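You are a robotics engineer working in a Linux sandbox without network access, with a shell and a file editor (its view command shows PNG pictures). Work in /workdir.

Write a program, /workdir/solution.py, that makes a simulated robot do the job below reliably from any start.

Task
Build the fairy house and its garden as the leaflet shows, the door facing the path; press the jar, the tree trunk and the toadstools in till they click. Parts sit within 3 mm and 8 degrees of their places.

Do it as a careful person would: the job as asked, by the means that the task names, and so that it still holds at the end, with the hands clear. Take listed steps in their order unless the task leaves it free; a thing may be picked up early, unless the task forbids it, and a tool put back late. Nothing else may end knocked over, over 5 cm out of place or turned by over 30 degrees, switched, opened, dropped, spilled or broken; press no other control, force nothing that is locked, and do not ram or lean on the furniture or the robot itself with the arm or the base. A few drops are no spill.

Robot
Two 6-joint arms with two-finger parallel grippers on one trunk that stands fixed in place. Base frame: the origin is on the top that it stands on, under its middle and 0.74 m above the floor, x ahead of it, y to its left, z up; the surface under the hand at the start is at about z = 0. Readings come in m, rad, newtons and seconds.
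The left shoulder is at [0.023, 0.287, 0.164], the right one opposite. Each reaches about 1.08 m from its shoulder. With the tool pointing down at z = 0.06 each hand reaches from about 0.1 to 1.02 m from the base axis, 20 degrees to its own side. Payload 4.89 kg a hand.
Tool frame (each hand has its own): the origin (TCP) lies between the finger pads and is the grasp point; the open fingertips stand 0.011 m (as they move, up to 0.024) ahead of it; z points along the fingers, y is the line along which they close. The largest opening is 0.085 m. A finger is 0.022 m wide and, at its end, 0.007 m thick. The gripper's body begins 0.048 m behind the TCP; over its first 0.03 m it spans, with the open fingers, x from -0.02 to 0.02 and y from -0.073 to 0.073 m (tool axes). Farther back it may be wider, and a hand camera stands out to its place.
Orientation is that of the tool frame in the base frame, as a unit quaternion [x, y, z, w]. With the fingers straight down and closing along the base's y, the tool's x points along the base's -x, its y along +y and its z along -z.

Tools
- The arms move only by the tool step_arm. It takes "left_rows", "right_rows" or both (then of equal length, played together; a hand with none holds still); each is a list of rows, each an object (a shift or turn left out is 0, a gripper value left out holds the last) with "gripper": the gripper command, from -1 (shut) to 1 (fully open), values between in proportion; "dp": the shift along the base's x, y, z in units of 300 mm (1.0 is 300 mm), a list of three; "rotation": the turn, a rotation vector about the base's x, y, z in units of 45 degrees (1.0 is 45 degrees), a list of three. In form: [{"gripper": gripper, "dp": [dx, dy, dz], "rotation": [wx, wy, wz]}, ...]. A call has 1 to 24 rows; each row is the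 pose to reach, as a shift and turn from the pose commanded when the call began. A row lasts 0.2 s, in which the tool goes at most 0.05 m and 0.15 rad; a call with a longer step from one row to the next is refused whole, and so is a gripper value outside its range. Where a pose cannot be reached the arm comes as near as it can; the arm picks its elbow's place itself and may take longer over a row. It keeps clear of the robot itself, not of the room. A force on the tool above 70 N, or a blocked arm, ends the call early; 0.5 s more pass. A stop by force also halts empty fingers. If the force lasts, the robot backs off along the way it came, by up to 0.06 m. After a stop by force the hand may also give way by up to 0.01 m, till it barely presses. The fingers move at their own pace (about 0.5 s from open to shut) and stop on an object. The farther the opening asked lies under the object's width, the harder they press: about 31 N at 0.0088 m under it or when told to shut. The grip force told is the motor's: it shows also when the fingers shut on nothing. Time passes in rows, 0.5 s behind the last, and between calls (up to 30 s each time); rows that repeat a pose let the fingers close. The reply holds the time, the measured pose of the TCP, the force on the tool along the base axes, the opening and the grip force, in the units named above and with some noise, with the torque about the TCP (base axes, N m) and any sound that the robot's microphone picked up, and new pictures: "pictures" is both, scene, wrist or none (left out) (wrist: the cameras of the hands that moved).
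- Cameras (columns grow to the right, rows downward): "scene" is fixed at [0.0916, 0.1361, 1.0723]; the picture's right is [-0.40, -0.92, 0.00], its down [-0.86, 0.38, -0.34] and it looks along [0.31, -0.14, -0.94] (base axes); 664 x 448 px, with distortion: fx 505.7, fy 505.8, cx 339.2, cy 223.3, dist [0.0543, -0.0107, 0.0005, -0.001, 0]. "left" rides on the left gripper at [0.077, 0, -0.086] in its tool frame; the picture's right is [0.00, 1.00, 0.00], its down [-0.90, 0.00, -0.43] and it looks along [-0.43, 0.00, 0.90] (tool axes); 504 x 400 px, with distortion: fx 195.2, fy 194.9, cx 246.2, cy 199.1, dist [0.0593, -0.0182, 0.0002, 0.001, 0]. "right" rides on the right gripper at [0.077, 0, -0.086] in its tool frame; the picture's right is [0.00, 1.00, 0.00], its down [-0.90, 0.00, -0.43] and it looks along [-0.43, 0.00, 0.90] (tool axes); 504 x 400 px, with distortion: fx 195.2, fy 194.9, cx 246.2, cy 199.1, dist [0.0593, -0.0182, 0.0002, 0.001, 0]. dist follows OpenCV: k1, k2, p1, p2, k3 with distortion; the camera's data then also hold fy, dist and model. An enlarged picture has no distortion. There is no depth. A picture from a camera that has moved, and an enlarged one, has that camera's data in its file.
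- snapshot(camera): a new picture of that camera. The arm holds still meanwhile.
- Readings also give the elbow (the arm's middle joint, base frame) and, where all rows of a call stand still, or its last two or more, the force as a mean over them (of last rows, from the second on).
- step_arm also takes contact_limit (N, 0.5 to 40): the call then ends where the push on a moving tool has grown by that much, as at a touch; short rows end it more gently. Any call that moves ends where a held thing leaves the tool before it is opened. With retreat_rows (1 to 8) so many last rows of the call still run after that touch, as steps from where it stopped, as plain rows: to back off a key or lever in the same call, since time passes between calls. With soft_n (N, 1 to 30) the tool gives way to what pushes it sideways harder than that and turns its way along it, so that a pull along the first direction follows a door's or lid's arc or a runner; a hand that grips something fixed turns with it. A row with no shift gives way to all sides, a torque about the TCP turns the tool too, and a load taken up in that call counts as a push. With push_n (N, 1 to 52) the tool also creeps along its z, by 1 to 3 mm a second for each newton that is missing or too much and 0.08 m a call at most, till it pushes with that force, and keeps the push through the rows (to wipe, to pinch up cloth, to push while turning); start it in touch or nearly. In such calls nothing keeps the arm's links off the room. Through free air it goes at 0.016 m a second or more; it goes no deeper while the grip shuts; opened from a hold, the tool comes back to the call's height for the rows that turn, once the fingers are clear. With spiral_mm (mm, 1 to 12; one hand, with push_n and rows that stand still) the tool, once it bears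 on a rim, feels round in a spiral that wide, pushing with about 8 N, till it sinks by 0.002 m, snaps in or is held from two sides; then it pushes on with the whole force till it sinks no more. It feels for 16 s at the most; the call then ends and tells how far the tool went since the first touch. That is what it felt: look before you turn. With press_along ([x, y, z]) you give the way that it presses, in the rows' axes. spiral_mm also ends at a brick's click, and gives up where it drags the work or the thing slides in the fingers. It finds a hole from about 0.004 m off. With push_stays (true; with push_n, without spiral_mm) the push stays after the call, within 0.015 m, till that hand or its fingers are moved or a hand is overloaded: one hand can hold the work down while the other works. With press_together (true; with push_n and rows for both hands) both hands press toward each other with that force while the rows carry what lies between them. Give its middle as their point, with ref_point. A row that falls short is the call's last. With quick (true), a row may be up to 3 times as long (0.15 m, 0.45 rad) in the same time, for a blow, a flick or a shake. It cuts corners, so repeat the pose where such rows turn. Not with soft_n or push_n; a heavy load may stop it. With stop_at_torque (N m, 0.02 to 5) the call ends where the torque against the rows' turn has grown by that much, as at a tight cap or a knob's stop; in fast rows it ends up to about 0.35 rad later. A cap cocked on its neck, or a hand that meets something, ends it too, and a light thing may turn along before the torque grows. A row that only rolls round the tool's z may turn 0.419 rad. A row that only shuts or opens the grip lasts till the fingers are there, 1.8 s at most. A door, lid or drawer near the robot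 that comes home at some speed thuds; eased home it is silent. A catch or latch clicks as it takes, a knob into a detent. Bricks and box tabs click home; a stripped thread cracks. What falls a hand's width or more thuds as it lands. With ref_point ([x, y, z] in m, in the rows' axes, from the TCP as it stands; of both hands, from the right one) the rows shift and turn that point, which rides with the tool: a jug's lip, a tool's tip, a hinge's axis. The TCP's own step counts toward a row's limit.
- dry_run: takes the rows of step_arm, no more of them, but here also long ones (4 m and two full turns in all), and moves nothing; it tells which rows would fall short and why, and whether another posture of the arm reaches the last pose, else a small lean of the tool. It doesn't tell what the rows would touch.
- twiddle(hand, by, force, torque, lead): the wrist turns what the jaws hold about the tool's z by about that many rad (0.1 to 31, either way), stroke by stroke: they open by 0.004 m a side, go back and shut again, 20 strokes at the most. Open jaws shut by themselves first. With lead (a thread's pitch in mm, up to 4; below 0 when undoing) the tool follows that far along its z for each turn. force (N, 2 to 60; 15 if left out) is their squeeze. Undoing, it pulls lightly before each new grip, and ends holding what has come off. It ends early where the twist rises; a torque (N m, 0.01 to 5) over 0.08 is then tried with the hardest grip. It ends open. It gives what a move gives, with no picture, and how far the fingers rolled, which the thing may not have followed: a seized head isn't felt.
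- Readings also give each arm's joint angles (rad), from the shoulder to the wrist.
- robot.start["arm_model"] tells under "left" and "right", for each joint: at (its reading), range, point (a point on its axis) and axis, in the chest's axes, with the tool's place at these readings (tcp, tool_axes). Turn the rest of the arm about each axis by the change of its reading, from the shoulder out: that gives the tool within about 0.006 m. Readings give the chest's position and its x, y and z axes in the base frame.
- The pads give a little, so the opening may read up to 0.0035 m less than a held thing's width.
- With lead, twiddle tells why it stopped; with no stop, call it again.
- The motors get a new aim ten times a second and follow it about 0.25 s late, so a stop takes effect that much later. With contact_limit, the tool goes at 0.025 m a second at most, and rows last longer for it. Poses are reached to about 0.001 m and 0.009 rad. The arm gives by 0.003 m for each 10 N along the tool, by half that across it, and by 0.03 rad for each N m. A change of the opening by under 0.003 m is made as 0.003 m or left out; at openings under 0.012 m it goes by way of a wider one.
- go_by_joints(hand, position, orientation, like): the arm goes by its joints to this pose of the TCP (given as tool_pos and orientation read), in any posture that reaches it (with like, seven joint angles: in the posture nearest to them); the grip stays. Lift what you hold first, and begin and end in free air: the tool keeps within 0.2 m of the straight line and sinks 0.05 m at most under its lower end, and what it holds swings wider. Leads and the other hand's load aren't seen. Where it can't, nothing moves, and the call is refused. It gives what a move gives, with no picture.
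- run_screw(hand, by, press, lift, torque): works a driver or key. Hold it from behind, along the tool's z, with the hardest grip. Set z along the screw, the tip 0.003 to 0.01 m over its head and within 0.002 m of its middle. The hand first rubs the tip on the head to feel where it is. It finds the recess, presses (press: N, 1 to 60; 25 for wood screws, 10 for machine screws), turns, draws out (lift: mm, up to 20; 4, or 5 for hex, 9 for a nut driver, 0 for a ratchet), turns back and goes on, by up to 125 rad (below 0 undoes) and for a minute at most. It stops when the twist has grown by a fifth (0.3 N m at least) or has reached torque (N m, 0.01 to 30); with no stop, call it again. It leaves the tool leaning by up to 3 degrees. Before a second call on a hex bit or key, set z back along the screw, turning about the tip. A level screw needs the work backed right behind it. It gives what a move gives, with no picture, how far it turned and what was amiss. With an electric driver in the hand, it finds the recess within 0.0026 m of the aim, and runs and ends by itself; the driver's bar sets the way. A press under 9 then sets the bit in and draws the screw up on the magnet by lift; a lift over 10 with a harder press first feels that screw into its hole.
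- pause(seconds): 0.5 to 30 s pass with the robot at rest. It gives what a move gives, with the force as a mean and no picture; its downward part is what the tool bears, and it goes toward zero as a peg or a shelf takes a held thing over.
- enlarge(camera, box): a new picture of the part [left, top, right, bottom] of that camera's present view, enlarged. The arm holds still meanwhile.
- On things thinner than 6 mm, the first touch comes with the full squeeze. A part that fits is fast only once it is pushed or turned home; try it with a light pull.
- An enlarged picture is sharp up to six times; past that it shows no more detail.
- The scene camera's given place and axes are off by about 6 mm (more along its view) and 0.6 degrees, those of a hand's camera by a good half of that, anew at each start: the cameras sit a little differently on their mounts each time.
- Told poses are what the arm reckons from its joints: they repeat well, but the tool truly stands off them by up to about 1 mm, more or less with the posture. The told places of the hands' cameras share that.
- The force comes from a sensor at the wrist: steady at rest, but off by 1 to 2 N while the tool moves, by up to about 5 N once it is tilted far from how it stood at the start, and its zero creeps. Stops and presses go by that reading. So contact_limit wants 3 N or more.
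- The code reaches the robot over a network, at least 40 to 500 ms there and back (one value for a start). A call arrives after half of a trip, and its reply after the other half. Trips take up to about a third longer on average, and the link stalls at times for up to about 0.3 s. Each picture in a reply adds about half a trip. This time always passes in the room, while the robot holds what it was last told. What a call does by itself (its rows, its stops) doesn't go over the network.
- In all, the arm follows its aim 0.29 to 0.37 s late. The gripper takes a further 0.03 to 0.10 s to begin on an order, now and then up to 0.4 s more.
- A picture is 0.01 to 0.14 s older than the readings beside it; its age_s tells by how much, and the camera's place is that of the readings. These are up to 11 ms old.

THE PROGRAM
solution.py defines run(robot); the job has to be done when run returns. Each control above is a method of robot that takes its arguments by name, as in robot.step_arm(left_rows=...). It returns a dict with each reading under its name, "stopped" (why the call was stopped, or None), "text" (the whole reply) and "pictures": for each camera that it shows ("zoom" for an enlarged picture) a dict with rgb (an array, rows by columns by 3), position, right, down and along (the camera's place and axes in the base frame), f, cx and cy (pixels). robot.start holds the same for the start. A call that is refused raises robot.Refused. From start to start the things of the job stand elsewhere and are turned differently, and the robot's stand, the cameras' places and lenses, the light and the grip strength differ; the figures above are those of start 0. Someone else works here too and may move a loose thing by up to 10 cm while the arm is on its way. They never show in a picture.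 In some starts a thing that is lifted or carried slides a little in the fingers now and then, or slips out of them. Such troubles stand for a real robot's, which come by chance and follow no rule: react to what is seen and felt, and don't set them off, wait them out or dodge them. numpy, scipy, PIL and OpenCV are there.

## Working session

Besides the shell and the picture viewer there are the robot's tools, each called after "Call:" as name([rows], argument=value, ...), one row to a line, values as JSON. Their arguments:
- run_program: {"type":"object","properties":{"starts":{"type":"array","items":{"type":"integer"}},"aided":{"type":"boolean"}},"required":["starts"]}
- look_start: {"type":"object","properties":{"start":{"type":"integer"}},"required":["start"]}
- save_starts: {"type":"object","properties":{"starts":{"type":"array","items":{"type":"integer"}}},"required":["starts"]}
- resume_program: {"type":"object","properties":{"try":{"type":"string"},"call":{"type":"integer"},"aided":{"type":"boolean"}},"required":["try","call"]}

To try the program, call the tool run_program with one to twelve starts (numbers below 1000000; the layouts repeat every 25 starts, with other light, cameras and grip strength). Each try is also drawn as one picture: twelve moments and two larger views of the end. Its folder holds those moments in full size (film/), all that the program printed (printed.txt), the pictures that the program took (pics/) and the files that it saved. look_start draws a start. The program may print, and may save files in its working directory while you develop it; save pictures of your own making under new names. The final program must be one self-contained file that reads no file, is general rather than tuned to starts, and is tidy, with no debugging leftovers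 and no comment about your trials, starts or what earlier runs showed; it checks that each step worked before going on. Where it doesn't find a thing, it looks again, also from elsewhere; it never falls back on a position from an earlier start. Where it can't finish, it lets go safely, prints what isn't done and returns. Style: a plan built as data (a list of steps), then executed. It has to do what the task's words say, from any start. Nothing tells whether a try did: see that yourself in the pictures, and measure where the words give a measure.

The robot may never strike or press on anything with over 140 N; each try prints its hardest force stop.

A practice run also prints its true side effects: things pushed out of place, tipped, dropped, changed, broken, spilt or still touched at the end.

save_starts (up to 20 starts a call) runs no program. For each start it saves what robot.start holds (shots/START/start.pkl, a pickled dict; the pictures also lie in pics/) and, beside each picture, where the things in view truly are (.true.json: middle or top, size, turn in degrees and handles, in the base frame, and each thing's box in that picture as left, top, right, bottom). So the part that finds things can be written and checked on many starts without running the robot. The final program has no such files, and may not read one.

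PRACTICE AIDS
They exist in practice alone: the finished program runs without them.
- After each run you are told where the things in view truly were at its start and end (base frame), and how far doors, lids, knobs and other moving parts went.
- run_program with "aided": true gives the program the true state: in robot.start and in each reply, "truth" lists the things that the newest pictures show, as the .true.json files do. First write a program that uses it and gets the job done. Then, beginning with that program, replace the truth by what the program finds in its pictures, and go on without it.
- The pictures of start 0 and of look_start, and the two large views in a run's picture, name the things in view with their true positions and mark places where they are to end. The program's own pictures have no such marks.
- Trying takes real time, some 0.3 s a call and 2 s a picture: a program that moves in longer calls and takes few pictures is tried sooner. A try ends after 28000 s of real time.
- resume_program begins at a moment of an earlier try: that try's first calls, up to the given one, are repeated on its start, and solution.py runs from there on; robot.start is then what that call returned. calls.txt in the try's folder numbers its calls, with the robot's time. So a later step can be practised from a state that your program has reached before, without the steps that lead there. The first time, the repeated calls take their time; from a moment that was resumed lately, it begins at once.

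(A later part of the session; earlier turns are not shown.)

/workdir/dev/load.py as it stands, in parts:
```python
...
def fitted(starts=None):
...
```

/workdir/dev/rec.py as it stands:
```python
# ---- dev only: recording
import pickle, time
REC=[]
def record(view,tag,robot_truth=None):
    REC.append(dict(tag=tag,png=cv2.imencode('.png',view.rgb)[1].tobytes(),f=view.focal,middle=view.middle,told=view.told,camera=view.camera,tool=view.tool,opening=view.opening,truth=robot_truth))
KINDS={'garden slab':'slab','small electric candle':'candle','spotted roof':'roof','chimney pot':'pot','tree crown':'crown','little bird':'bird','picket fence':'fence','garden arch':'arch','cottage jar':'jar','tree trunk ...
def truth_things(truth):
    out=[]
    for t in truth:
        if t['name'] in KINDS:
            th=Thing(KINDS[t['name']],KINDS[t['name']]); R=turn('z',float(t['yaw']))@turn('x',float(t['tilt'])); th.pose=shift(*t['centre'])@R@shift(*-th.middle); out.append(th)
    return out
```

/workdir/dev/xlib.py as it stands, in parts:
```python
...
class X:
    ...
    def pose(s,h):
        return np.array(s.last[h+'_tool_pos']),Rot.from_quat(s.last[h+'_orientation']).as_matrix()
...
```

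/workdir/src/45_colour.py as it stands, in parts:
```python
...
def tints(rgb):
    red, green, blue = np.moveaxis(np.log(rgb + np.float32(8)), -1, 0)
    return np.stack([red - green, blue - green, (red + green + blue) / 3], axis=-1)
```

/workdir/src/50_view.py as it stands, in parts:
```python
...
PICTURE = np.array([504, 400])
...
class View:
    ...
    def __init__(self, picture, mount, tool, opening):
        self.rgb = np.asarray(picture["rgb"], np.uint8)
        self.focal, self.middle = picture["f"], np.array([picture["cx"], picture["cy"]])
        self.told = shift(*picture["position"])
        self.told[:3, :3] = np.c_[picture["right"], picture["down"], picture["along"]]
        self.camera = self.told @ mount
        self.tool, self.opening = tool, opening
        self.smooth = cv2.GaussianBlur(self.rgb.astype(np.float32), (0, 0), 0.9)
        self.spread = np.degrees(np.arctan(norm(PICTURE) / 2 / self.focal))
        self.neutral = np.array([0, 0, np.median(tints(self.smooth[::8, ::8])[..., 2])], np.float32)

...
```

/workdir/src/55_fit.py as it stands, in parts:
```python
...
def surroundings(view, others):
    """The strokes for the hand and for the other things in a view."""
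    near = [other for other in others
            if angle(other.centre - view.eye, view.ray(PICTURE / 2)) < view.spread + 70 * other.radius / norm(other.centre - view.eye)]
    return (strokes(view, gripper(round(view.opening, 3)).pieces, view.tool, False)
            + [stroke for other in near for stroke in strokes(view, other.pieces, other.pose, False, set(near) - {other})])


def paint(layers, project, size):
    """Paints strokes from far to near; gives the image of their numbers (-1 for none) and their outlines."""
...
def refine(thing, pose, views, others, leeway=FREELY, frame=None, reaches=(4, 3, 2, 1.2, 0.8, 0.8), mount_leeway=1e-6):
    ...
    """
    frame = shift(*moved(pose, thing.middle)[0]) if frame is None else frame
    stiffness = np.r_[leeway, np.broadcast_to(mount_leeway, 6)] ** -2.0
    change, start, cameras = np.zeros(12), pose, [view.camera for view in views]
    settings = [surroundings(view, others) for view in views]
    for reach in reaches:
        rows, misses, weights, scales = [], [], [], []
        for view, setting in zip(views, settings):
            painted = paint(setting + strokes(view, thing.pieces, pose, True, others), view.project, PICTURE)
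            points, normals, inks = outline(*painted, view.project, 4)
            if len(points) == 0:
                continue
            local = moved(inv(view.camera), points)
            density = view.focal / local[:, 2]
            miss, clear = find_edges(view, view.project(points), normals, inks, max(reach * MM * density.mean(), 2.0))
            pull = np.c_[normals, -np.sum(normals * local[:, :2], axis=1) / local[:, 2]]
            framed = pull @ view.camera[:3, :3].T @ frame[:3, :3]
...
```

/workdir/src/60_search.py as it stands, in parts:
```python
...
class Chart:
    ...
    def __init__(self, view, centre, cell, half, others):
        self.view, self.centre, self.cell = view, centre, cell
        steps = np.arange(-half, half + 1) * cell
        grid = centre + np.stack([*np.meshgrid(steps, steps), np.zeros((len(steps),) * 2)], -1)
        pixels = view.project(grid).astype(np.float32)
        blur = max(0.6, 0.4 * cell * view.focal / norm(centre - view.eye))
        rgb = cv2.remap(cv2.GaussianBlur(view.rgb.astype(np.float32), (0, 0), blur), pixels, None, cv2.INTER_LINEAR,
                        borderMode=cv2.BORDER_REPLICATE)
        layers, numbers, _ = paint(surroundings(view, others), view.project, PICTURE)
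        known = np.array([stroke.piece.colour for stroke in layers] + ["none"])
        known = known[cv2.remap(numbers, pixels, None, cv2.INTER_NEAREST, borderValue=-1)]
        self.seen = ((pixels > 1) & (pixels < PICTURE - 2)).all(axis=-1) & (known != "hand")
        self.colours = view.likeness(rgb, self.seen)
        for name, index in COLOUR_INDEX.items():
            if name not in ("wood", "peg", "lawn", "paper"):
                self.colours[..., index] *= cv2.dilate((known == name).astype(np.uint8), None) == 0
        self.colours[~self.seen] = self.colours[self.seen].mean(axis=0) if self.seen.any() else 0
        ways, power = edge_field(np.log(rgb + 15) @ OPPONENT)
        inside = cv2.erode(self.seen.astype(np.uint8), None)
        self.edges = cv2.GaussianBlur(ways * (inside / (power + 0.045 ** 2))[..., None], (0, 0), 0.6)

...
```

View /workdir/dev/a.png

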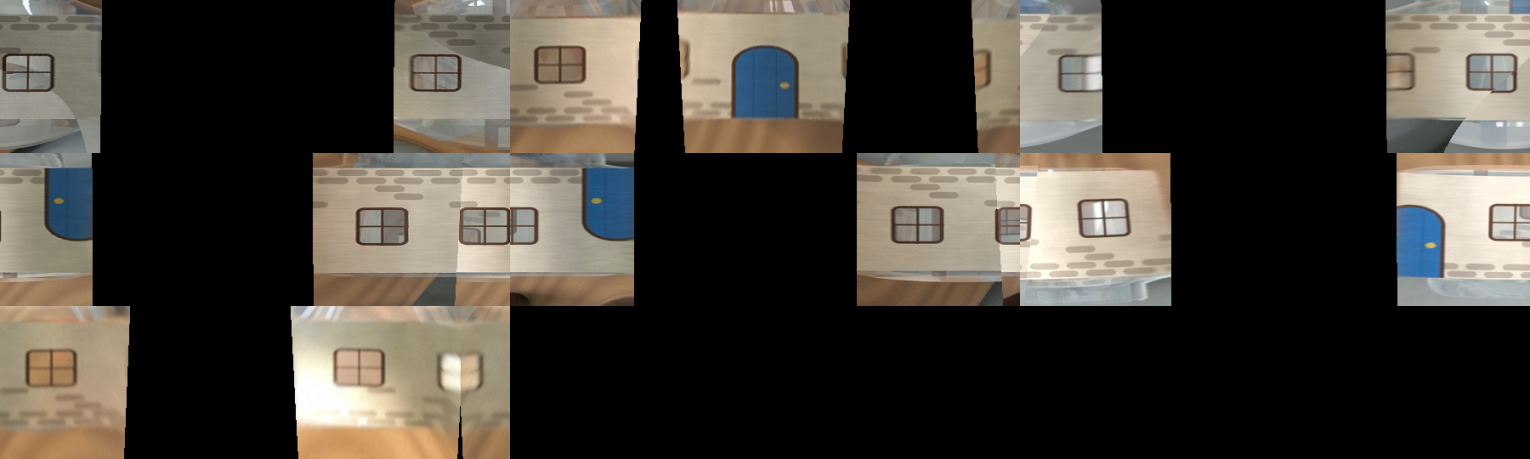

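View /workdir/dev/b.png

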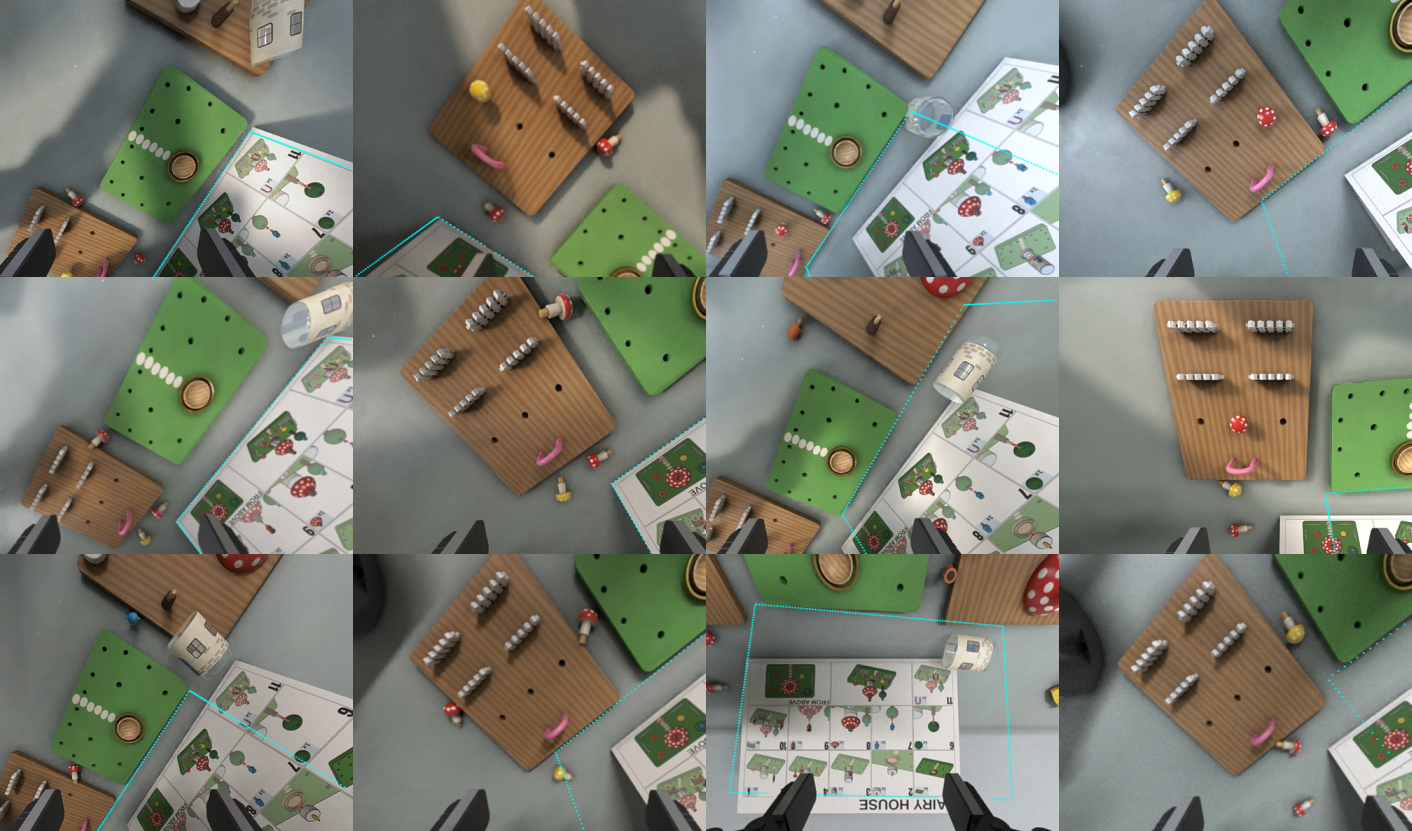

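```bash
cd /workdir/dev && cat > s7.py <<'E'
from load import *
import collections
rng=np.random.default_rng(0); X=collections.defaultdict(list); PV=collections.defaultdict(list)
for s,V,sup,parts in fitted():
    if s in(2,9,10,16): sup=sup[:3]
    th=sup+[p for p in parts if not(p.kind=='crown' and p.pose[2,2]<0.99)]
    for vi,v in enumerate(V):
        if s in(2,9,10,16) and not v.tag.startswith('close'): continue
        layers,img,_=paint(surroundings(v,th),v.project,PICTURE); names=np.array([l.piece.colour for l in layers]+['table'])
        T=tints(v.smooth)-v.neutral
        own=v.tag.split()[-3] if v.tag.startswith('close') else None
        for c in set(names)-{'hand','glass'}:
            m=cv2.erode((names==c)[img].astype('u1'),None,iterations=2 if c!='table' else 12)>0
            if m.sum()<30 or (c=='table' and own in(None,'crown','jar')): continue
            if c in('white','cream','dark','grey') and own: c=c+' '+own
            t=T[m]; X[c].append(t[rng.integers(0,len(t),150)])
for c in sorted(X):
    x=np.vstack(X[c])
    if len(X[c])<6: continue
    med=np.median(x,0); q=np.percentile(x,[10,90],axis=0); pv=np.array([np.median(t,0) for t in X[c]])
    print(f'{c:18s} n={len(X[c]):3d} med',med.round(2),'mad*1.5',(1.48*np.median(np.abs(x-med),0)).round(2),'p10',q[0].round(2),'p90',q[1].round(2),'view sd',(1.48*np.median(np.abs(pv-med),0)).round(2))
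E
python3 s7.py
```

```text
Traceback (most recent call last):
  File "/workdir/dev/s7.py", line 16, in <module>
    t=T[m]; X[c].append(t[rng.integers(0,len(t),150)])
      ~^^^
IndexError: boolean index did not match indexed array along axis 0; size of axis is 396 but size of corresponding boolean axis is 400
```

```bash
cd /workdir && sed -i 's/view.project, PICTURE)/view.project, view.size)/; s/view.ray(PICTURE \/ 2)/view.ray(view.size \/ 2)/; s/pixels < PICTURE - 2/pixels < view.size - 2/' src/55_fit.py src/60_search.py && sed -i 's/v.project,PICTURE)/v.project,v.size)/' dev/load.py dev/shapefit.py dev/s7.py && sed -i 's/        self.spread = np.degrees(np.arctan(norm(PICTURE)/        self.size = np.array(self.rgb.shape[1::-1])\n        self.spread = np.degrees(np.arctan(norm(self.size)/' src/50_view.py && ./build.sh dev/rec.py && cd dev && python3 s7.py
```

```text
948 solution.py
bark               n= 87 med [ 0.29 -0.2  -0.88] mad*1.5 [0.05 0.07 0.27] p10 [ 0.23 -0.31 -1.26] p90 [ 0.35 -0.12 -0.59] view sd [0.04 0.07 0.21]
blue               n= 86 med [-0.67  0.25 -0.16] mad*1.5 [0.12 0.05 0.29] p10 [-0.8   0.18 -0.59] p90 [-0.44  0.32  0.16] view sd [0.05 0.04 0.17]
clay               n= 65 med [ 0.56 -0.46 -0.47] mad*1.5 [0.08 0.14 0.5 ] p10 [ 0.43 -0.62 -0.96] p90 [ 0.65 -0.3   0.05] view sd [0.06 0.1  0.33]
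cream              n= 73 med [ 0.06 -0.13  0.27] mad*1.5 [0.03 0.05 0.25] p10 [ 0.01 -0.2  -0.11] p90 [ 0.13 -0.05  0.57] view sd [0.03 0.05 0.15]
cream arch         n= 21 med [ 0.07 -0.13  0.28] mad*1.5 [0.03 0.04 0.36] p10 [ 0.04 -0.2  -0.28] p90 [ 0.13 -0.09  0.59] view sd [0.02 0.04 0.26]
cream fence        n= 24 med [ 0.07 -0.13  0.33] mad*1.5 [0.04 0.06 0.31] p10 [ 0.02 -0.21 -0.16] p90 [ 0.13 -0.07  0.74] view sd [0.04 0.05 0.28]
cream jar          n= 20 med [ 0.05 -0.11  0.27] mad*1.5 [0.04 0.06 0.23] p10 [-0.03 -0.19 -0.08] p90 [ 0.11 -0.04  0.51] view sd [0.02 0.05 0.15]
cream roof         n=  9 med [ 0.08 -0.13  0.16] mad*1.5 [0.06 0.04 0.22] p10 [ 0.02 -0.19 -0.17] p90 [ 0.15 -0.08  0.44] view sd [0.03 0.03 0.21]
cream toadstool    n= 67 med [ 0.07 -0.13  0.34] mad*1.5 [0.03 0.05 0.23] p10 [ 0.02 -0.2  -0.11] p90 [ 0.17 -0.07  0.57] view sd [0.03 0.04 0.15]
cream trunk        n= 17 med [ 0.05 -0.11  0.43] mad*1.5 [0.04 0.06 0.24] p10 [ 0.   -0.18  0.03] p90 [ 0.12 -0.04  0.7 ] view sd [0.03 0.06 0.17]
dark               n= 91 med [-0.33 -0.54 -1.6 ] mad*1.5 [0.14 0.16 0.74] p10 [-0.47 -0.8  -2.39] p90 [-0.01 -0.29 -0.83] view sd [0.08 0.09 0.26]
dark crown         n=  6 med [-0.68 -0.68 -1.85] mad*1.5 [0.12 0.12 0.65] p10 [-0.79 -0.78 -2.35] p90 [-0.45 -0.47 -0.88] view sd [0.06 0.07 0.4 ]
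dark jar           n= 12 med [-0.3  -0.45 -1.15] mad*1.5 [0.19 0.21 0.41] p10 [-0.45 -0.6  -1.94] p90 [ 0.07 -0.04 -0.74] view sd [0.17 0.14 0.21]
dark roof          n= 24 med [ 0.05 -0.06 -1.15] mad*1.5 [0.03 0.04 0.37] p10 [-0.01 -0.12 -1.53] p90 [ 0.09  0.01 -0.64] view sd [0.02 0.03 0.24]
dark toadstool     n= 10 med [-0.41 -0.62 -1.24] mad*1.5 [0.11 0.15 0.78] p10 [-0.6  -0.83 -1.97] p90 [-0.28 -0.48 -0.45] view sd [0.08 0.08 0.59]
dark trunk         n=  8 med [-0.38 -0.5  -0.86] mad*1.5 [0.06 0.09 0.4 ] p10 [-0.49 -0.71 -1.75] p90 [-0.31 -0.41 -0.46] view sd [0.05 0.06 0.18]
grey               n= 18 med [ 0.07 -0.03 -0.16] mad*1.5 [0.06 0.04 0.27] p10 [ 0.03 -0.13 -1.07] p90 [0.23 0.01 0.1 ] view sd [0.02 0.03 0.1 ]
grey pot           n= 21 med [ 0.06 -0.02 -0.6 ] mad*1.5 [0.03 0.04 0.12] p10 [-0.01 -0.08 -0.79] p90 [ 0.11  0.06 -0.35] view sd [0.03 0.04 0.1 ]
grey roof          n= 24 med [ 0.05 -0.02  0.04] mad*1.5 [0.06 0.03 0.25] p10 [-0.   -0.09 -0.41] p90 [0.2  0.02 0.3 ] view sd [0.03 0.02 0.22]
lawn               n=167 med [-0.35 -0.55 -0.15] mad*1.5 [0.04 0.05 0.23] p10 [-0.39 -0.62 -0.72] p90 [-0.26 -0.47  0.04] view sd [0.03 0.03 0.19]
leaf               n= 25 med [-0.37 -0.62 -0.6 ] mad*1.5 [0.21 0.13 0.39] p10 [-0.58 -0.75 -1.02] p90 [-0.09 -0.39 -0.16] view sd [0.14 0.09 0.3 ]
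paper              n=115 med [ 0.02 -0.05  0.35] mad*1.5 [0.03 0.05 0.36] p10 [-0.25 -0.46 -0.45] p90 [ 0.09 -0.01  0.64] view sd [0.02 0.04 0.22]
peg                n=208 med [ 0.22 -0.34 -0.04] mad*1.5 [0.05 0.08 0.3 ] p10 [ 0.13 -0.43 -0.58] p90 [ 0.3  -0.21  0.3 ] view sd [0.04 0.06 0.25]
pink               n= 65 med [0.57 0.19 0.09] mad*1.5 [0.06 0.05 0.3 ] p10 [ 0.5   0.11 -0.33] p90 [0.64 0.24 0.41] view sd [0.05 0.04 0.21]
red                n=220 med [ 0.88 -0.11 -0.33] mad*1.5 [0.37 0.09 0.39] p10 [ 0.07 -0.3  -0.74] p90 [ 1.19 -0.02  0.45] view sd [0.16 0.06 0.21]
table              n=295 med [-0.03 -0.03  0.1 ] mad*1.5 [0.03 0.04 0.2 ] p10 [-0.08 -0.09 -0.23] p90 [0.02 0.02 0.34] view sd [0.03 0.03 0.14]
white              n=100 med [ 0.04 -0.07  0.53] mad*1.5 [0.03 0.04 0.17] p10 [ 0.   -0.12 -0.09] p90 [ 0.11 -0.01  0.67] view sd [0.03 0.03 0.16]
white arch         n=  7 med [ 0.12 -0.13 -0.26] mad*1.5 [0.07 0.07 0.2 ] p10 [ 0.06 -0.24 -0.51] p90 [ 0.24 -0.07  0.14] view sd [0.07 0.06 0.05]
white candle       n= 24 med [ 0.02 -0.02  0.56] mad*1.5 [0.03 0.03 0.15] p10 [-0.02 -0.1   0.09] p90 [0.08 0.02 0.69] view sd [0.02 0.02 0.1 ]
white fence        n= 94 med [ 0.05 -0.05  0.33] mad*1.5 [0.05 0.06 0.37] p10 [ 0.   -0.14 -0.17] p90 [0.14 0.02 0.71] view sd [0.04 0.05 0.23]
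white pot          n=  6 med [ 0.04 -0.04  0.37] mad*1.5 [0.06 0.05 0.39] p10 [ 0.   -0.18 -0.19] p90 [0.18 0.01 0.63] view sd [0.05 0.06 0.38]
white toadstool    n= 16 med [ 0.07 -0.09 -0.  ] mad*1.5 [0.05 0.07 0.46] p10 [ 0.03 -0.26 -0.4 ] p90 [ 0.22 -0.03  0.62] view sd [0.04 0.06 0.42]
white trunk        n= 14 med [ 0.05 -0.06  0.47] mad*1.5 [0.1  0.12 0.38] p10 [-0.04 -0.25 -0.24] p90 [0.21 0.04 0.73] view sd [0.09 0.12 0.38]
wood               n=446 med [ 0.24 -0.31 -0.07] mad*1.5 [0.04 0.06 0.19] p10 [ 0.18 -0.41 -0.48] p90 [ 0.31 -0.23  0.14] view sd [0.03 0.05 0.1 ]
yellow             n=132 med [ 0.18 -0.66  0.09] mad*1.5 [0.06 0.33 0.25] p10 [ 0.1  -1.18 -0.26] p90 [ 0.32 -0.26  0.4 ] view sd [0.05 0.3  0.19]
```

```bash
cd /workdir && ls src dev && cat build.sh && cat src/00_head.py src/10_shapes.py
```

```text
dev:
a.png
b.png
e1.py
e2.py
e3.py
e4.py
e5.py
e6.py
e7.py
f1.py
fake.py
fits.pkl
kin0.py
load.py
m0.png
mont.py
rec.py
rect.py
s1.py
s2.py
s3.py
s4.py
s5.py
s6.py
s7.py
shapefit.py
show.py
t1.py
t2.py
t3.py
t4.py
xlib.py

src:
00_head.py
10_shapes.py
20_arm.py
30_room.py
40_motion.py
45_colour.py
50_view.py
55_fit.py
60_search.py
#!/bin/bash
# build.sh [extra files...] : concatenates the modules
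cd /workdir; cat src/*.py "$@" > solution.py; python3 -m py_compile solution.py && wc -l solution.py
"""Builds the fairy house and its garden in the leaflet's order.

Every part has a shape model.  The hand cameras fit these models to pictures, a planner
chooses a hand and a grasp that suit both the place where a part lies and its seat, and
each step is looked at afterwards and repeated until the part sits where it should.
Lengths are in metres, except in the tables that say millimetres; poses are 4x4 matrices.
"""
from collections import namedtuple
from dataclasses import dataclass, field
from functools import cached_property, lru_cache
from itertools import product

import cv2
import numpy as np
from numpy.linalg import inv, norm
from scipy.spatial import ConvexHull
from scipy.spatial.transform import Rotation

MM = 0.001
UP = np.array([0.0, 0.0, 1.0])


class Setback(Exception):
    """An action did not work out; the caller looks again and tries anew."""


# ---------------------------------------------------------------- geometry

def shift(x=0.0, y=0.0, z=0.0):
    pose = np.eye(4)
    pose[:3, 3] = x, y, z
    return pose


@lru_cache(maxsize=4096)
def turn(axis, degrees):
    pose = np.eye(4)
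    pose[:3, :3] = Rotation.from_euler(axis, degrees, degrees=True).as_matrix()
    return pose


def twist(vector):
    """The pose for a shift (first three numbers) and a rotation vector (last three)."""
    pose = shift(*vector[:3])
    pose[:3, :3] = cv2.Rodrigues(np.array(vector[3:], float))[0]
    return pose


def moved(pose, points):
    return points @ np.swapaxes(pose[..., :3, :3], -1, -2) + pose[..., None, :3, 3]


def gap(start, end):
    """The shift and the rotation vector, in base axes, that lead from one pose to another."""
    return end[:3, 3] - start[:3, 3], Rotation.from_matrix(end[:3, :3] @ start[:3, :3].T).as_rotvec()


def unit(vectors):
    return vectors / np.maximum(norm(vectors, axis=-1, keepdims=True), 1e-12)


def angle(a, b):
    return np.degrees(np.arccos(np.clip(np.sum(unit(a) * unit(b), axis=-1), -1, 1)))


def heading(vector):
    return float(np.degrees(np.arctan2(vector[1], vector[0])))


def direction(azimuth, lean):
    """The unit vector that leans away from the vertical towards an azimuth."""
    return (turn("z", azimuth) @ turn("y", lean))[:3, 2]


def tool_facing(yaw, pitch=0.0):
    """Fingers down, then leant about the closing line, then turned about the vertical."""
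    return turn("z", yaw) @ turn("y", 180 + pitch)


# ---------------------------------------------------------------- shapes (millimetres)

@dataclass(eq=False)
class Piece:
    """A convex piece of one colour.  A piece with `faces` is a print on a surface that faces that way."""
    colour: str
    points: np.ndarray
    faces: np.ndarray = None

    @cached_property
    def planes(self):
        return np.unique(ConvexHull(self.points).equations.round(7), axis=0)

    @cached_property
    def middle(self):
        return (self.points.min(axis=0) + self.points.max(axis=0)) / 2

    @cached_property
    def size(self):
        return np.ptp(self.points, axis=0).max()

    def contains(self, points, slack=0.0):
        return (points @ self.planes[:, :3].T + self.planes[:, 3] < slack).all(axis=-1)


def circle(count):
    angles = np.arange(count) * 2 * np.pi / count
    return np.c_[np.cos(angles), np.sin(angles)]


def lathe(colour, *profile, at=(0, 0)):
    """A solid of revolution from (radius, height) pairs."""
    rim = circle(48 if max(profile)[0] > 12 else 24)
    return Piece(colour, np.vstack([np.c_[at + r * rim, np.full(len(rim), h)] for r, h in profile]) * MM)


def arc(radius, height, middle, start=-90, end=90):
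    """The (radius, height) pairs along an ellipse, between two latitudes."""
    return [(radius * np.cos(a), middle + height * np.sin(a)) for a in np.radians(np.linspace(start, end, 11))]


def solid(colour, corners):
    return Piece(colour, np.array(list(corners), float) * MM)


def picket(x):
    outline = [(-3.6, 11), (3.6, 11), (3.6, 39), (0, 44), (-3.6, 39)]
    return solid("white", [(x + across, y, z) for across, z in outline for y in (-3.15, 3.15)])


def plate(colour, length, width, height, corner):
    rim = corner * circle(32)
    rim += np.sign(rim + 1e-6) * [length / 2 - corner, width / 2 - corner]
    return solid(colour, [(*p, z) for p in rim for z in (0, height)])


def spot(colour, radii, height, at=(0, 0), faces=UP):
    return Piece(colour, np.c_[at + circle(24) * radii, np.full(24, height)] * MM, faces)


def peg(radius, x=0):
    return lathe("peg", (radius - 0.8, 0), (radius, 1), (radius, 11), at=(x, 0))


def toadstool(colour):
    return [peg(4), lathe("cream", (6.5, 11), (5.5, 28)), lathe(colour, (13, 28), *arc(13, 12, 30, 0))]


def hoop(radius, height, tube):
    """A half ring of tube that stands in the x-z plane."""
    rings = [moved(shift(z=height) @ turn("y", -a), np.insert(tube * circle(16) + (radius, 0), 2, 0, axis=1))
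             for a in range(0, 181, 20)]
    return [Piece("pink", np.vstack(pair) * MM) for pair in zip(rings, rings[1:])]


def label_print(colour, azimuth, outline):
    """A print on the jar's label, from (distance round the label, height) pairs."""
    points = [(*(29.1 * direction(azimuth + np.degrees(s / 29), 90)[:2]), h) for s, h in outline]
    return Piece(colour, np.array(points) * MM, direction(azimuth, 90))


STOOL_SEATS = [(-58, -22), (58, -22), (78, 53)]
TRUNK_SEAT, RING = (-86, 54), (0, 30)
SMALL_HOLES = [(s * x, y) for s in (-1, 1) for x, y in [(17, -68), (50, -68), (94, -68), (107, -36), (107, 8)]]

SHAPES = {
    "slab": [plate("lawn", 240, 170, 22, 12.7)]
            + [spot("white", (9.35, 6.1), 22.5, (2 * (i % 2) - 1, -7 - 14 * i)) for i in range(6)]
            + [spot("dark", 3.5, 22, at) for at in SMALL_HOLES]
            + [spot("dark", 4.5, 22, at) for at in STOOL_SEATS + [TRUNK_SEAT]]
            + [lathe("wood", (28.8, 22), (28.8, 32), at=RING), spot("dark", 25.5, 32, RING), spot("wood", 21.5, 32, RING)],
    "left board": [plate("wood", 200, 240, 18, 6)],
    "right board": [plate("wood", 200, 240, 18, 6)],
    "leaflet": [solid("paper", [(x, y, z) for x in (-210, 210) for y, z in ((0, 0), (135, 265), (140, 263), (5, 0))])],
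    "candle": [lathe("white", (17.9, 0), (17.9, 17.5), (17, 19)),
               lathe("yellow", (3, 19), (4.3, 23.5), (3.2, 30.5), (0.3, 37.5))],
    "jar": [lathe("glass", (25, 0), (25, 15)), lathe("cream", (29, 15), (29, 75.5)), lathe("glass", (29, 75.5), (27, 78))],
    "yellow toadstool": toadstool("yellow"),
    "red toadstool": toadstool("red"),
    "trunk": [peg(4), lathe("bark", (8.5, 11), (6.5, 51)), lathe("peg", (3, 51), (3, 70), (2.2, 71))],
    "crown": [lathe("leaf", *arc(21.4, 22.9, 19, -56, 56)), spot("dark", 3.4, 38), spot("dark", 3.4, 0, faces=-UP)],
    "bird": [peg(3), lathe("blue", *arc(8, 9, 18.8, -60)), lathe("blue", *arc(5.5, 5.5, 29), at=(0, -1)),
             solid("blue", [(x, y, z + d) for x in (-3, 3) for y, z in ((5, 19), (13.4, 22.6)) for d in (-1, 1)]),
             solid("yellow", [(0, -11, 29)] + [(x, -5, 29 + z) for x, z in 1.8 * circle(4)])],
    "roof": [lathe("red", (43.1, 0), (42.2, 5), (39.7, 10), (36, 16), (31, 22), (24, 27), (14, 31), (8, 33)),
             lathe("grey", (10.5, 31), (10.5, 50)), spot("dark", 3.4, 50)],
    "pot": [peg(3), lathe("clay", (7.5, 11), (6.8, 26)), lathe("clay", (8, 26), (8, 30)), spot("grey", 5.5, 30)],
    "fence": [peg(3, -22), peg(3, 22)] + [picket(x) for x in range(-22, 23, 11)]
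             + [solid("white", product((-29, 29), (-2, 2), (h - 2, h + 2))) for h in (19.8, 33)],
    "arch": [peg(3, -17), peg(3, 17)] + hoop(17, 47.7, 4.3)
            + [lathe("pink", (4.3, 11), (4.3, 47.7), at=(x, 0)) for x in (-17, 17)],
}


@dataclass(eq=False)
class Thing:
    name: str
    kind: str
    pose: np.ndarray = None

    @property
    def pieces(self):
        return SHAPES[self.kind]

    @cached_property
    def points(self):
        return np.vstack([piece.points for piece in self.pieces])

    @cached_property
    def middle(self):
        return (self.points.min(axis=0) + self.points.max(axis=0)) / 2

    @cached_property
    def radius(self):
        return norm(self.points - self.middle, axis=1).max()

    @property
    def centre(self):
        return moved(self.pose, self.middle)[0]
```

```bash
cd /workdir && cat src/20_arm.py src/30_room.py src/40_motion.py
```

```text
# ---------------------------------------------------------------- arms and grippers

SHOULDER = np.array([0.06, -0.42, 0.164])      # of the right arm; the left arm is its mirror image
UPPER_ARM, FOREARM, WRIST_SIDE, WRIST_STEP, WRIST_TO_TCP = 0.425, 0.392, 0.134, 0.1, 0.242
JOINT_RANGES = np.array([(-2.0, 2.0), (-1.5, 1.85), (0.35, 2.8), (-1.05, 4.65), (0.35, 2.8), (-2.95, 2.95)])
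MIRROR = {"right": np.diag([1.0, 1, 1, 1]), "left": np.diag([1.0, -1, 1, 1])}
OTHER = {"right": "left", "left": "right"}
WIDEST = 0.085
CAMERA = shift(0.077, 0, -0.0855) @ turn("y", -25.65) @ turn("z", 90)


def arm_plane(swing):
    """The forward and the sideways direction of the plane in which the arm bends."""
    cos, sin = np.cos(swing), np.sin(swing)
    return np.stack([cos, sin, 0 * cos], -1), np.stack([-sin, cos, 0 * cos], -1)


def joints_for(hand, tools):
    """The joint angles for tool poses; not-a-number where a pose is out of reach."""
    tools = MIRROR[hand] @ tools @ MIRROR[hand]
    x, z = tools[..., :3, 0], tools[..., :3, 2]
    wrist = tools[..., :3, 3] - WRIST_TO_TCP * z - SHOULDER
    with np.errstate(invalid="ignore"):
        out = norm(wrist[..., :2], axis=-1)
        swing = np.arctan2(wrist[..., 1], wrist[..., 0]) - np.arcsin(WRIST_SIDE / np.where(out > 0.16, out, np.nan))
        ahead, side = arm_plane(swing)
        lean = np.arctan2(-np.sum(z * ahead, -1), -z[..., 2])
        step = np.cos(lean)[..., None] * ahead - np.sin(lean)[..., None] * UP
        reach = wrist - WRIST_STEP * step
        far, high = np.sum(reach * ahead, -1), reach[..., 2]
        elbow = np.arccos((far ** 2 + high ** 2 - UPPER_ARM ** 2 - FOREARM ** 2) / (2 * UPPER_ARM * FOREARM))
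        lift = np.arctan2(far, high) - np.arctan2(FOREARM * np.sin(elbow), UPPER_ARM + FOREARM * np.cos(elbow))
        roll = np.arctan2(np.sum(x * np.cross(step, z), -1), -np.sum(x * step, -1))
        joints = np.stack([swing, lift, elbow, lift + elbow - lean, np.arccos(np.sum(z * side, -1)), roll], -1)
    within = ((joints >= JOINT_RANGES[:, 0]) & (joints <= JOINT_RANGES[:, 1])).all(axis=-1)
    return np.where(within[..., None], joints, np.nan)


def posture(hand, joints):
    """The tool poses for joint angles, and balls (x, y, z, radius) round the arm's root and its outer end."""
    swing, lift, elbow, bend, sway, roll = joints.T[..., None]
    ahead, side = arm_plane(swing[:, 0])
    upper = np.sin(lift) * ahead + np.cos(lift) * UP
    fore = np.sin(lift + elbow) * ahead + np.cos(lift + elbow) * UP
    lean = lift + elbow - bend
    step = np.cos(lean) * ahead - np.sin(lean) * UP
    z = np.cos(sway) * side - np.sin(sway) * (np.cos(lean) * UP + np.sin(lean) * ahead)
    x = np.sin(roll) * np.cross(step, z) - np.cos(roll) * step
    y = np.cross(z, x)
    base = SHOULDER + 0 * z
    knee = base + UPPER_ARM * upper + FOREARM * fore
    wrist = knee + WRIST_SIDE * side + WRIST_STEP * step
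    tcp = wrist + WRIST_TO_TCP * z
    tools = np.tile(np.eye(4), (len(z), 1, 1))
    tools[:, :3] = np.stack([x, y, z, tcp], -1)

    def balls(*rods):
        chain = [np.c_[a + t * (b - a), np.full(len(z), r)] for a, b, r, n in rods for t in np.linspace(0, 1, n)]
        return np.stack(chain, axis=1) @ MIRROR[hand]

    root = balls((base - 0.13 * UP, base + 0.02 * UP, 0.06, 5), (base + 0.038 * side, base + 0.158 * side, 0.06, 4),
                 (base + 0.138 * side, base + 0.138 * side + UPPER_ARM * upper, 0.05, 14))
    end = balls((knee - FOREARM * fore, knee - 0.03 * fore, 0.042, 10), (knee - 0.013 * side, knee + 0.127 * side, 0.04, 5),
                (wrist - 0.11 * step, wrist + 0.01 * step, 0.04, 4), (wrist - 0.02 * z, tcp - 0.09 * z, 0.04, 7),
                (tcp - 0.07 * z - 0.055 * y, tcp - 0.07 * z + 0.055 * y, 0.02, 4),
                (tcp - 0.05 * y, tcp + 0.05 * y, 0.015, 4), (tcp + 0.08 * x - 0.093 * z, tcp, 0.025, 1))
    return MIRROR[hand] @ tools @ MIRROR[hand], root, end


def apart(balls, others):
    """The least distance between two sets of balls."""
    between = norm(balls[..., :, None, :3] - others[..., None, :, :3], axis=-1)
    return (between - balls[..., :, None, 3] - others[..., None, :, 3]).min(axis=(-1, -2))


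def fingertip(opening):
    """How far the fingertips stand ahead of the TCP."""
    return float(np.sqrt(0.0571 ** 2 - (opening / 2 - 0.005) ** 2)) - 0.0321


def skin(xs, ys, zs, pitch):
    """Points on the faces of a box, and on those of its mirror image on the other finger's side."""
    axes = [np.linspace(a, b, int(np.ceil(abs(b - a) / pitch)) + 1) for a, b in (xs, ys, zs)]
    points = np.array(list(product(*axes)))
    points = points[((points == points.min(axis=0)) | (points == points.max(axis=0))).any(axis=1)]
    return [points, points * (1, -1, 1)]


Gripper = namedtuple("Gripper", "fingers body pieces")


@lru_cache(maxsize=None)
def gripper(opening):
    """Points on the fingers and on the rest of the hand, and the pieces that its own camera sees."""
    inner, tip = opening / 2, fingertip(opening)
    fingers = (skin((-0.011, 0.011), (inner, inner + 0.0075), (tip - 0.006, tip), 0.004)
               + skin((-0.011, 0.011), (inner, inner + 0.015), (tip - 0.038, tip - 0.008), 0.005))
    links = (skin((-0.016, 0.016), (inner, inner + 0.03), (tip - 0.055, tip - 0.042), 0.01)
             + skin((-0.02, 0.02), (0.0, 0.04 + opening / 2.6), (-0.08, -0.045), 0.012))
    camera = skin((0.062, 0.094), (0.0, 0.022), (-0.112, -0.078), 0.012)
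    barrel = [np.c_[0.038 * circle(20), np.full(20, z)] for z in np.arange(-0.15, -0.06, 0.012)]
    return Gripper(np.vstack(fingers), np.vstack(links + camera + barrel), [Piece("hand", p) for p in fingers + links])


# ---------------------------------------------------------------- what the arms must keep clear of

CELL, MAP_CORNER, MAP_SIZE = 0.002, np.array([-0.3, -0.9]), (600, 950)
NEAREST_WALL, WALL_BEHIND_LEAFLET, SIDE_WALL = 0.68, 0.265, -0.69
SHELF_DEPTH, SHELF_HEIGHT = 0.235, 0.585
CAMERA_POLE = np.array([(x, 0.0, z, 0.06) for x in (-0.03, 0.02) for z in np.arange(0, 1.0, 0.06)])
FINGER_ROOM = (0.002, 0.004, 0.006, 0.010)
UNDERSIDE = np.array([direction(a, lean) for a in range(0, 360, 45) for lean in (90, 135)] + [-UP])


class Relief:
    """A height map of the given things.  Whatever stays above it can also rise straight up."""

    def __init__(self, things):
        self.heights = np.zeros(MAP_SIZE, np.float32)
        self.grown = {0: self.heights}
        for thing in things:
            for piece in thing.pieces:
                if piece.faces is None:
                    self.add(piece, thing.pose)

    def add(self, piece, pose):
        corners = (moved(pose, piece.points)[:, :2] - MAP_CORNER) / CELL
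        low = np.clip(np.floor(corners.min(axis=0)), 0, MAP_SIZE).astype(int)
        high = np.clip(np.ceil(corners.max(axis=0)) + 1, 0, MAP_SIZE).astype(int)
        window = slice(low[0], high[0]), slice(low[1], high[1])
        planes = piece.planes @ inv(pose)
        room = -(np.moveaxis(np.mgrid[window], 0, -1) * CELL + MAP_CORNER) @ planes[:, :2].T - planes[:, 3]
        upper = planes[:, 2] > 1e-6
        top = (room[..., upper] / planes[upper, 2]).min(axis=-1)
        bottom = (room[..., ~upper] / np.minimum(planes[~upper, 2], -1e-6)).max(axis=-1)
        self.heights[window] = np.maximum(self.heights[window], np.where(bottom <= top, top, 0))

    def at(self, points, margin=0.0):
        """The greatest height within a margin of each point."""
        cells = round(margin / CELL)
        if cells not in self.grown:
            disc = np.hypot(*np.mgrid[-cells:cells + 1, -cells:cells + 1]) <= cells + 0.45
            self.grown[cells] = cv2.dilate(self.heights, disc.astype(np.uint8))
        index = np.clip(np.rint((points[..., :2] - MAP_CORNER) / CELL).astype(int), 0, np.subtract(MAP_SIZE, 1))
        return self.grown[cells][index[..., 0], index[..., 1]]

    def below(self, points, margin, height):
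        """Whether each set of points keeps a margin to the sides and a height above everything."""
        return (points[..., 2] >= self.at(points, margin) + height).all(axis=-1)


class Room:
    """The things whose places are known, the walls, and the robot itself."""

    def __init__(self, things):
        self.things = things
        self.resting_arm = {}
        self.reliefs = {}

    def __getitem__(self, name):
        return next(thing for thing in self.things if thing.name == name)

    def known(self, but=None):
        return [thing for thing in self.things if thing.pose is not None and thing is not but]

    def relief(self, but=None):
        key = b"".join(thing.pose.tobytes() for thing in self.known(but))
        if key not in self.reliefs:
            self.reliefs = dict(list(self.reliefs.items())[-2:])
            self.reliefs[key] = Relief(self.known(but))
        return self.reliefs[key]

    def reachable(self, hand, tools):
        """Whether the arm can take each tool pose, clear of the robot, the walls, the shelf and the things."""
        joints = joints_for(hand, tools)
        free = ~np.isnan(joints[:, 0])
        if free.any():
            _, root, end = posture(hand, joints[free])
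            leaflet = self["leaflet"].pose
            wall = NEAREST_WALL if leaflet is None else leaflet[0, 3] + WALL_BEHIND_LEAFLET
            x, y, z, radius = np.moveaxis(np.concatenate([root, end], axis=1), -1, 0)
            shelf = (x + radius > wall - SHELF_DEPTH) & (z + radius > SHELF_HEIGHT)
            good = ~(shelf | (x + radius > wall - 0.02) | (y - radius < SIDE_WALL)).any(axis=1)
            good &= apart(end[:, 4:], root) > 0.034
            good &= apart(end, np.vstack([CAMERA_POLE, self.resting_arm[OTHER[hand]]])) > 0.04
            links = end[:, :24, None]
            under = (links[..., :3] + links[..., 3:] * UNDERSIDE).reshape(len(end), -1, 3)
            free[free] = good & self.relief().below(under, 0.016, 0.012)
        return free

    def finger_room(self, hand, tools, opening, but=None):
        """The sideways room that the fingers have in each tool pose; 0 where the pose is not possible."""
        fingers, body, _ = gripper(round(opening, 3))
        relief = self.relief(but)
        free = relief.below(moved(tools, fingers), FINGER_ROOM[0], 0.0012)
        free[free] = relief.below(moved(tools[free], body), 0.006, 0.005)
        free[free] = self.reachable(hand, tools[free])
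        room = np.zeros(len(tools))
        points = moved(tools[free], fingers)
        room[free] = np.max([margin * relief.below(points, margin, 0.0012) for margin in FINGER_ROOM], axis=0)
        return room

    def aloft(self, hand, tools, opening, load=None):
        """Whether the hand, with the points of what it carries, is well clear of everything in each pose."""
        points = np.vstack(gripper(round(opening, 3))[:2] + (() if load is None else (load,)))
        free = self.relief().below(moved(tools, points), 0.016, 0.015)
        free[free] = self.reachable(hand, tools[free])
        return free


# ---------------------------------------------------------------- moving the arms

PARKED = {"left": shift(0.38, 0.58, 0.27) @ tool_facing(0), "right": shift(0.38, -0.52, 0.27) @ tool_facing(0)}
ROW_SHIFT, ROW_TURN, ROWS_A_CALL = 0.04, 0.135, 20


def line(start, end, step=ROW_SHIFT):
    """Evenly spaced poses after `start`, up to `end`."""
    offset, spin = gap(start, end)
    count = int(max(1, np.ceil(norm(offset) / step), np.ceil(norm(spin) / ROW_TURN)))
    origin = shift(*start[:3, 3])
    return np.array([origin @ twist(np.r_[offset, spin] * t) @ inv(origin) @ start
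                     for t in np.arange(1, count + 1) / count])


def swing(hand, start, end, fineness=1):
    """Poses after `start`, up to `end`, for an even motion of the joints; None if either is out of reach."""
    first, last = joints_for(hand, np.array([start, end]))
    if np.isnan(first + last).any():
        return None

    def poses(count):
        return posture(hand, np.linspace(first, last, count + 1))[0]

    trial = poses(12)
    longest = max(max(norm(offset) / ROW_SHIFT, norm(spin) / ROW_TURN) for offset, spin in map(gap, trial, trial[1:]))
    return poses(fineness * int(np.ceil(max(12 * longest, np.abs(last - first).max() / 0.2, 1))))[1:]


def raised(pose, height):
    return shift(z=max(0.0, height - pose[2, 3])) @ pose


class Arms:
    """Moves one arm at a time while the other is parked."""

    def __init__(self, robot, room):
        self.robot, self.room = robot, room
        self.reading = robot.start
        self.active = None
        self.load = None
        for hand, pose in PARKED.items():
            room.resting_arm[hand] = np.concatenate(posture(hand, joints_for(hand, pose[None]))[1:], axis=1)[0]

    def tool(self, hand):
        pose = shift(*self.reading[hand + "_tool_pos"])
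        pose[:3, :3] = Rotation.from_quat(self.reading[hand + "_orientation"]).as_matrix()
        return pose

    def opening(self, hand):
        return float(np.clip(self.reading[hand + "_width"], 0, WIDEST))

    def step(self, hand, poses, **options):
        """Runs one call's worth of poses, and tells why it was stopped, if it was."""
        rows = [{"dp": list(offset / 0.3), "rotation": list(spin / (np.pi / 4))}
                for offset, spin in (gap(self.tool(hand), pose) for pose in poses)]
        return self.send(hand, rows, **options)

    def send(self, hand, rows, **options):
        try:
            self.reading = self.robot.step_arm(**{hand + "_rows": rows}, **options)
        except self.robot.Refused as refusal:
            raise Setback(f"the robot refused a move ({refusal})")
        return self.reading["stopped"]

    def follow(self, hand, poses):
        """Moves through free air."""
        for part in np.array_split(poses, int(np.ceil(len(poses) / ROWS_A_CALL))):
            stopped = self.step(hand, [*part, part[-1]])
            if stopped or norm(gap(self.tool(hand), part[-1])[0]) > 0.008:
                raise Setback(stopped or "the arm fell short of its aim")

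    def straight(self, hand, pose, step=ROW_SHIFT):
        self.follow(hand, line(self.tool(hand), pose, step))

    def grip(self, hand, opening):
        self.send(hand, [{"gripper": float(np.clip(2 * opening / WIDEST - 1, -1, 1))}])

    def route(self, hand, start, end):
        """The lowest free way: straight up, across, straight down.  None if there is none."""
        low = min(start[2, 3], end[2, 3])
        for height in np.arange(low, 0.46, 0.025):
            a, b = raised(start, height), raised(end, height)
            across = swing(hand, a, b, fineness=3)
            if (across is not None and self.room.aloft(hand, np.r_[[a], across], self.opening(hand), self.load).all()
                    and self.room.reachable(hand, np.r_[line(start, a), line(end, b)]).all()):
                legs = [(start, line(start, a)), (a, swing(hand, a, b)), (b, line(b, end))]
                return [poses for first, poses in legs if not np.allclose(first, poses[-1], atol=3e-4)]
        return None

    def go(self, hand, end):
        if self.active not in (None, hand):
            self.park()
        self.active = hand
        legs = self.route(hand, self.tool(hand), end)
        for x, height in product((0.38, 0.3), (0.26, 0.36)):
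            if legs is None:
                between = MIRROR[hand] @ shift(x, -0.16, height) @ tool_facing(0) @ MIRROR[hand]
                halves = self.route(hand, self.tool(hand), between), self.route(hand, between, end)
                legs = None if None in halves else halves[0] + halves[1]
        if legs is None:
            raise Setback("there is no free way for the arm")
        for poses in legs:
            self.follow(hand, poses)

    def park(self):
        if self.active:
            self.go(self.active, PARKED[self.active])
            self.active = None

    def clear_the_table(self):
        for hand, parked in PARKED.items():
            self.straight(hand, parked)
```

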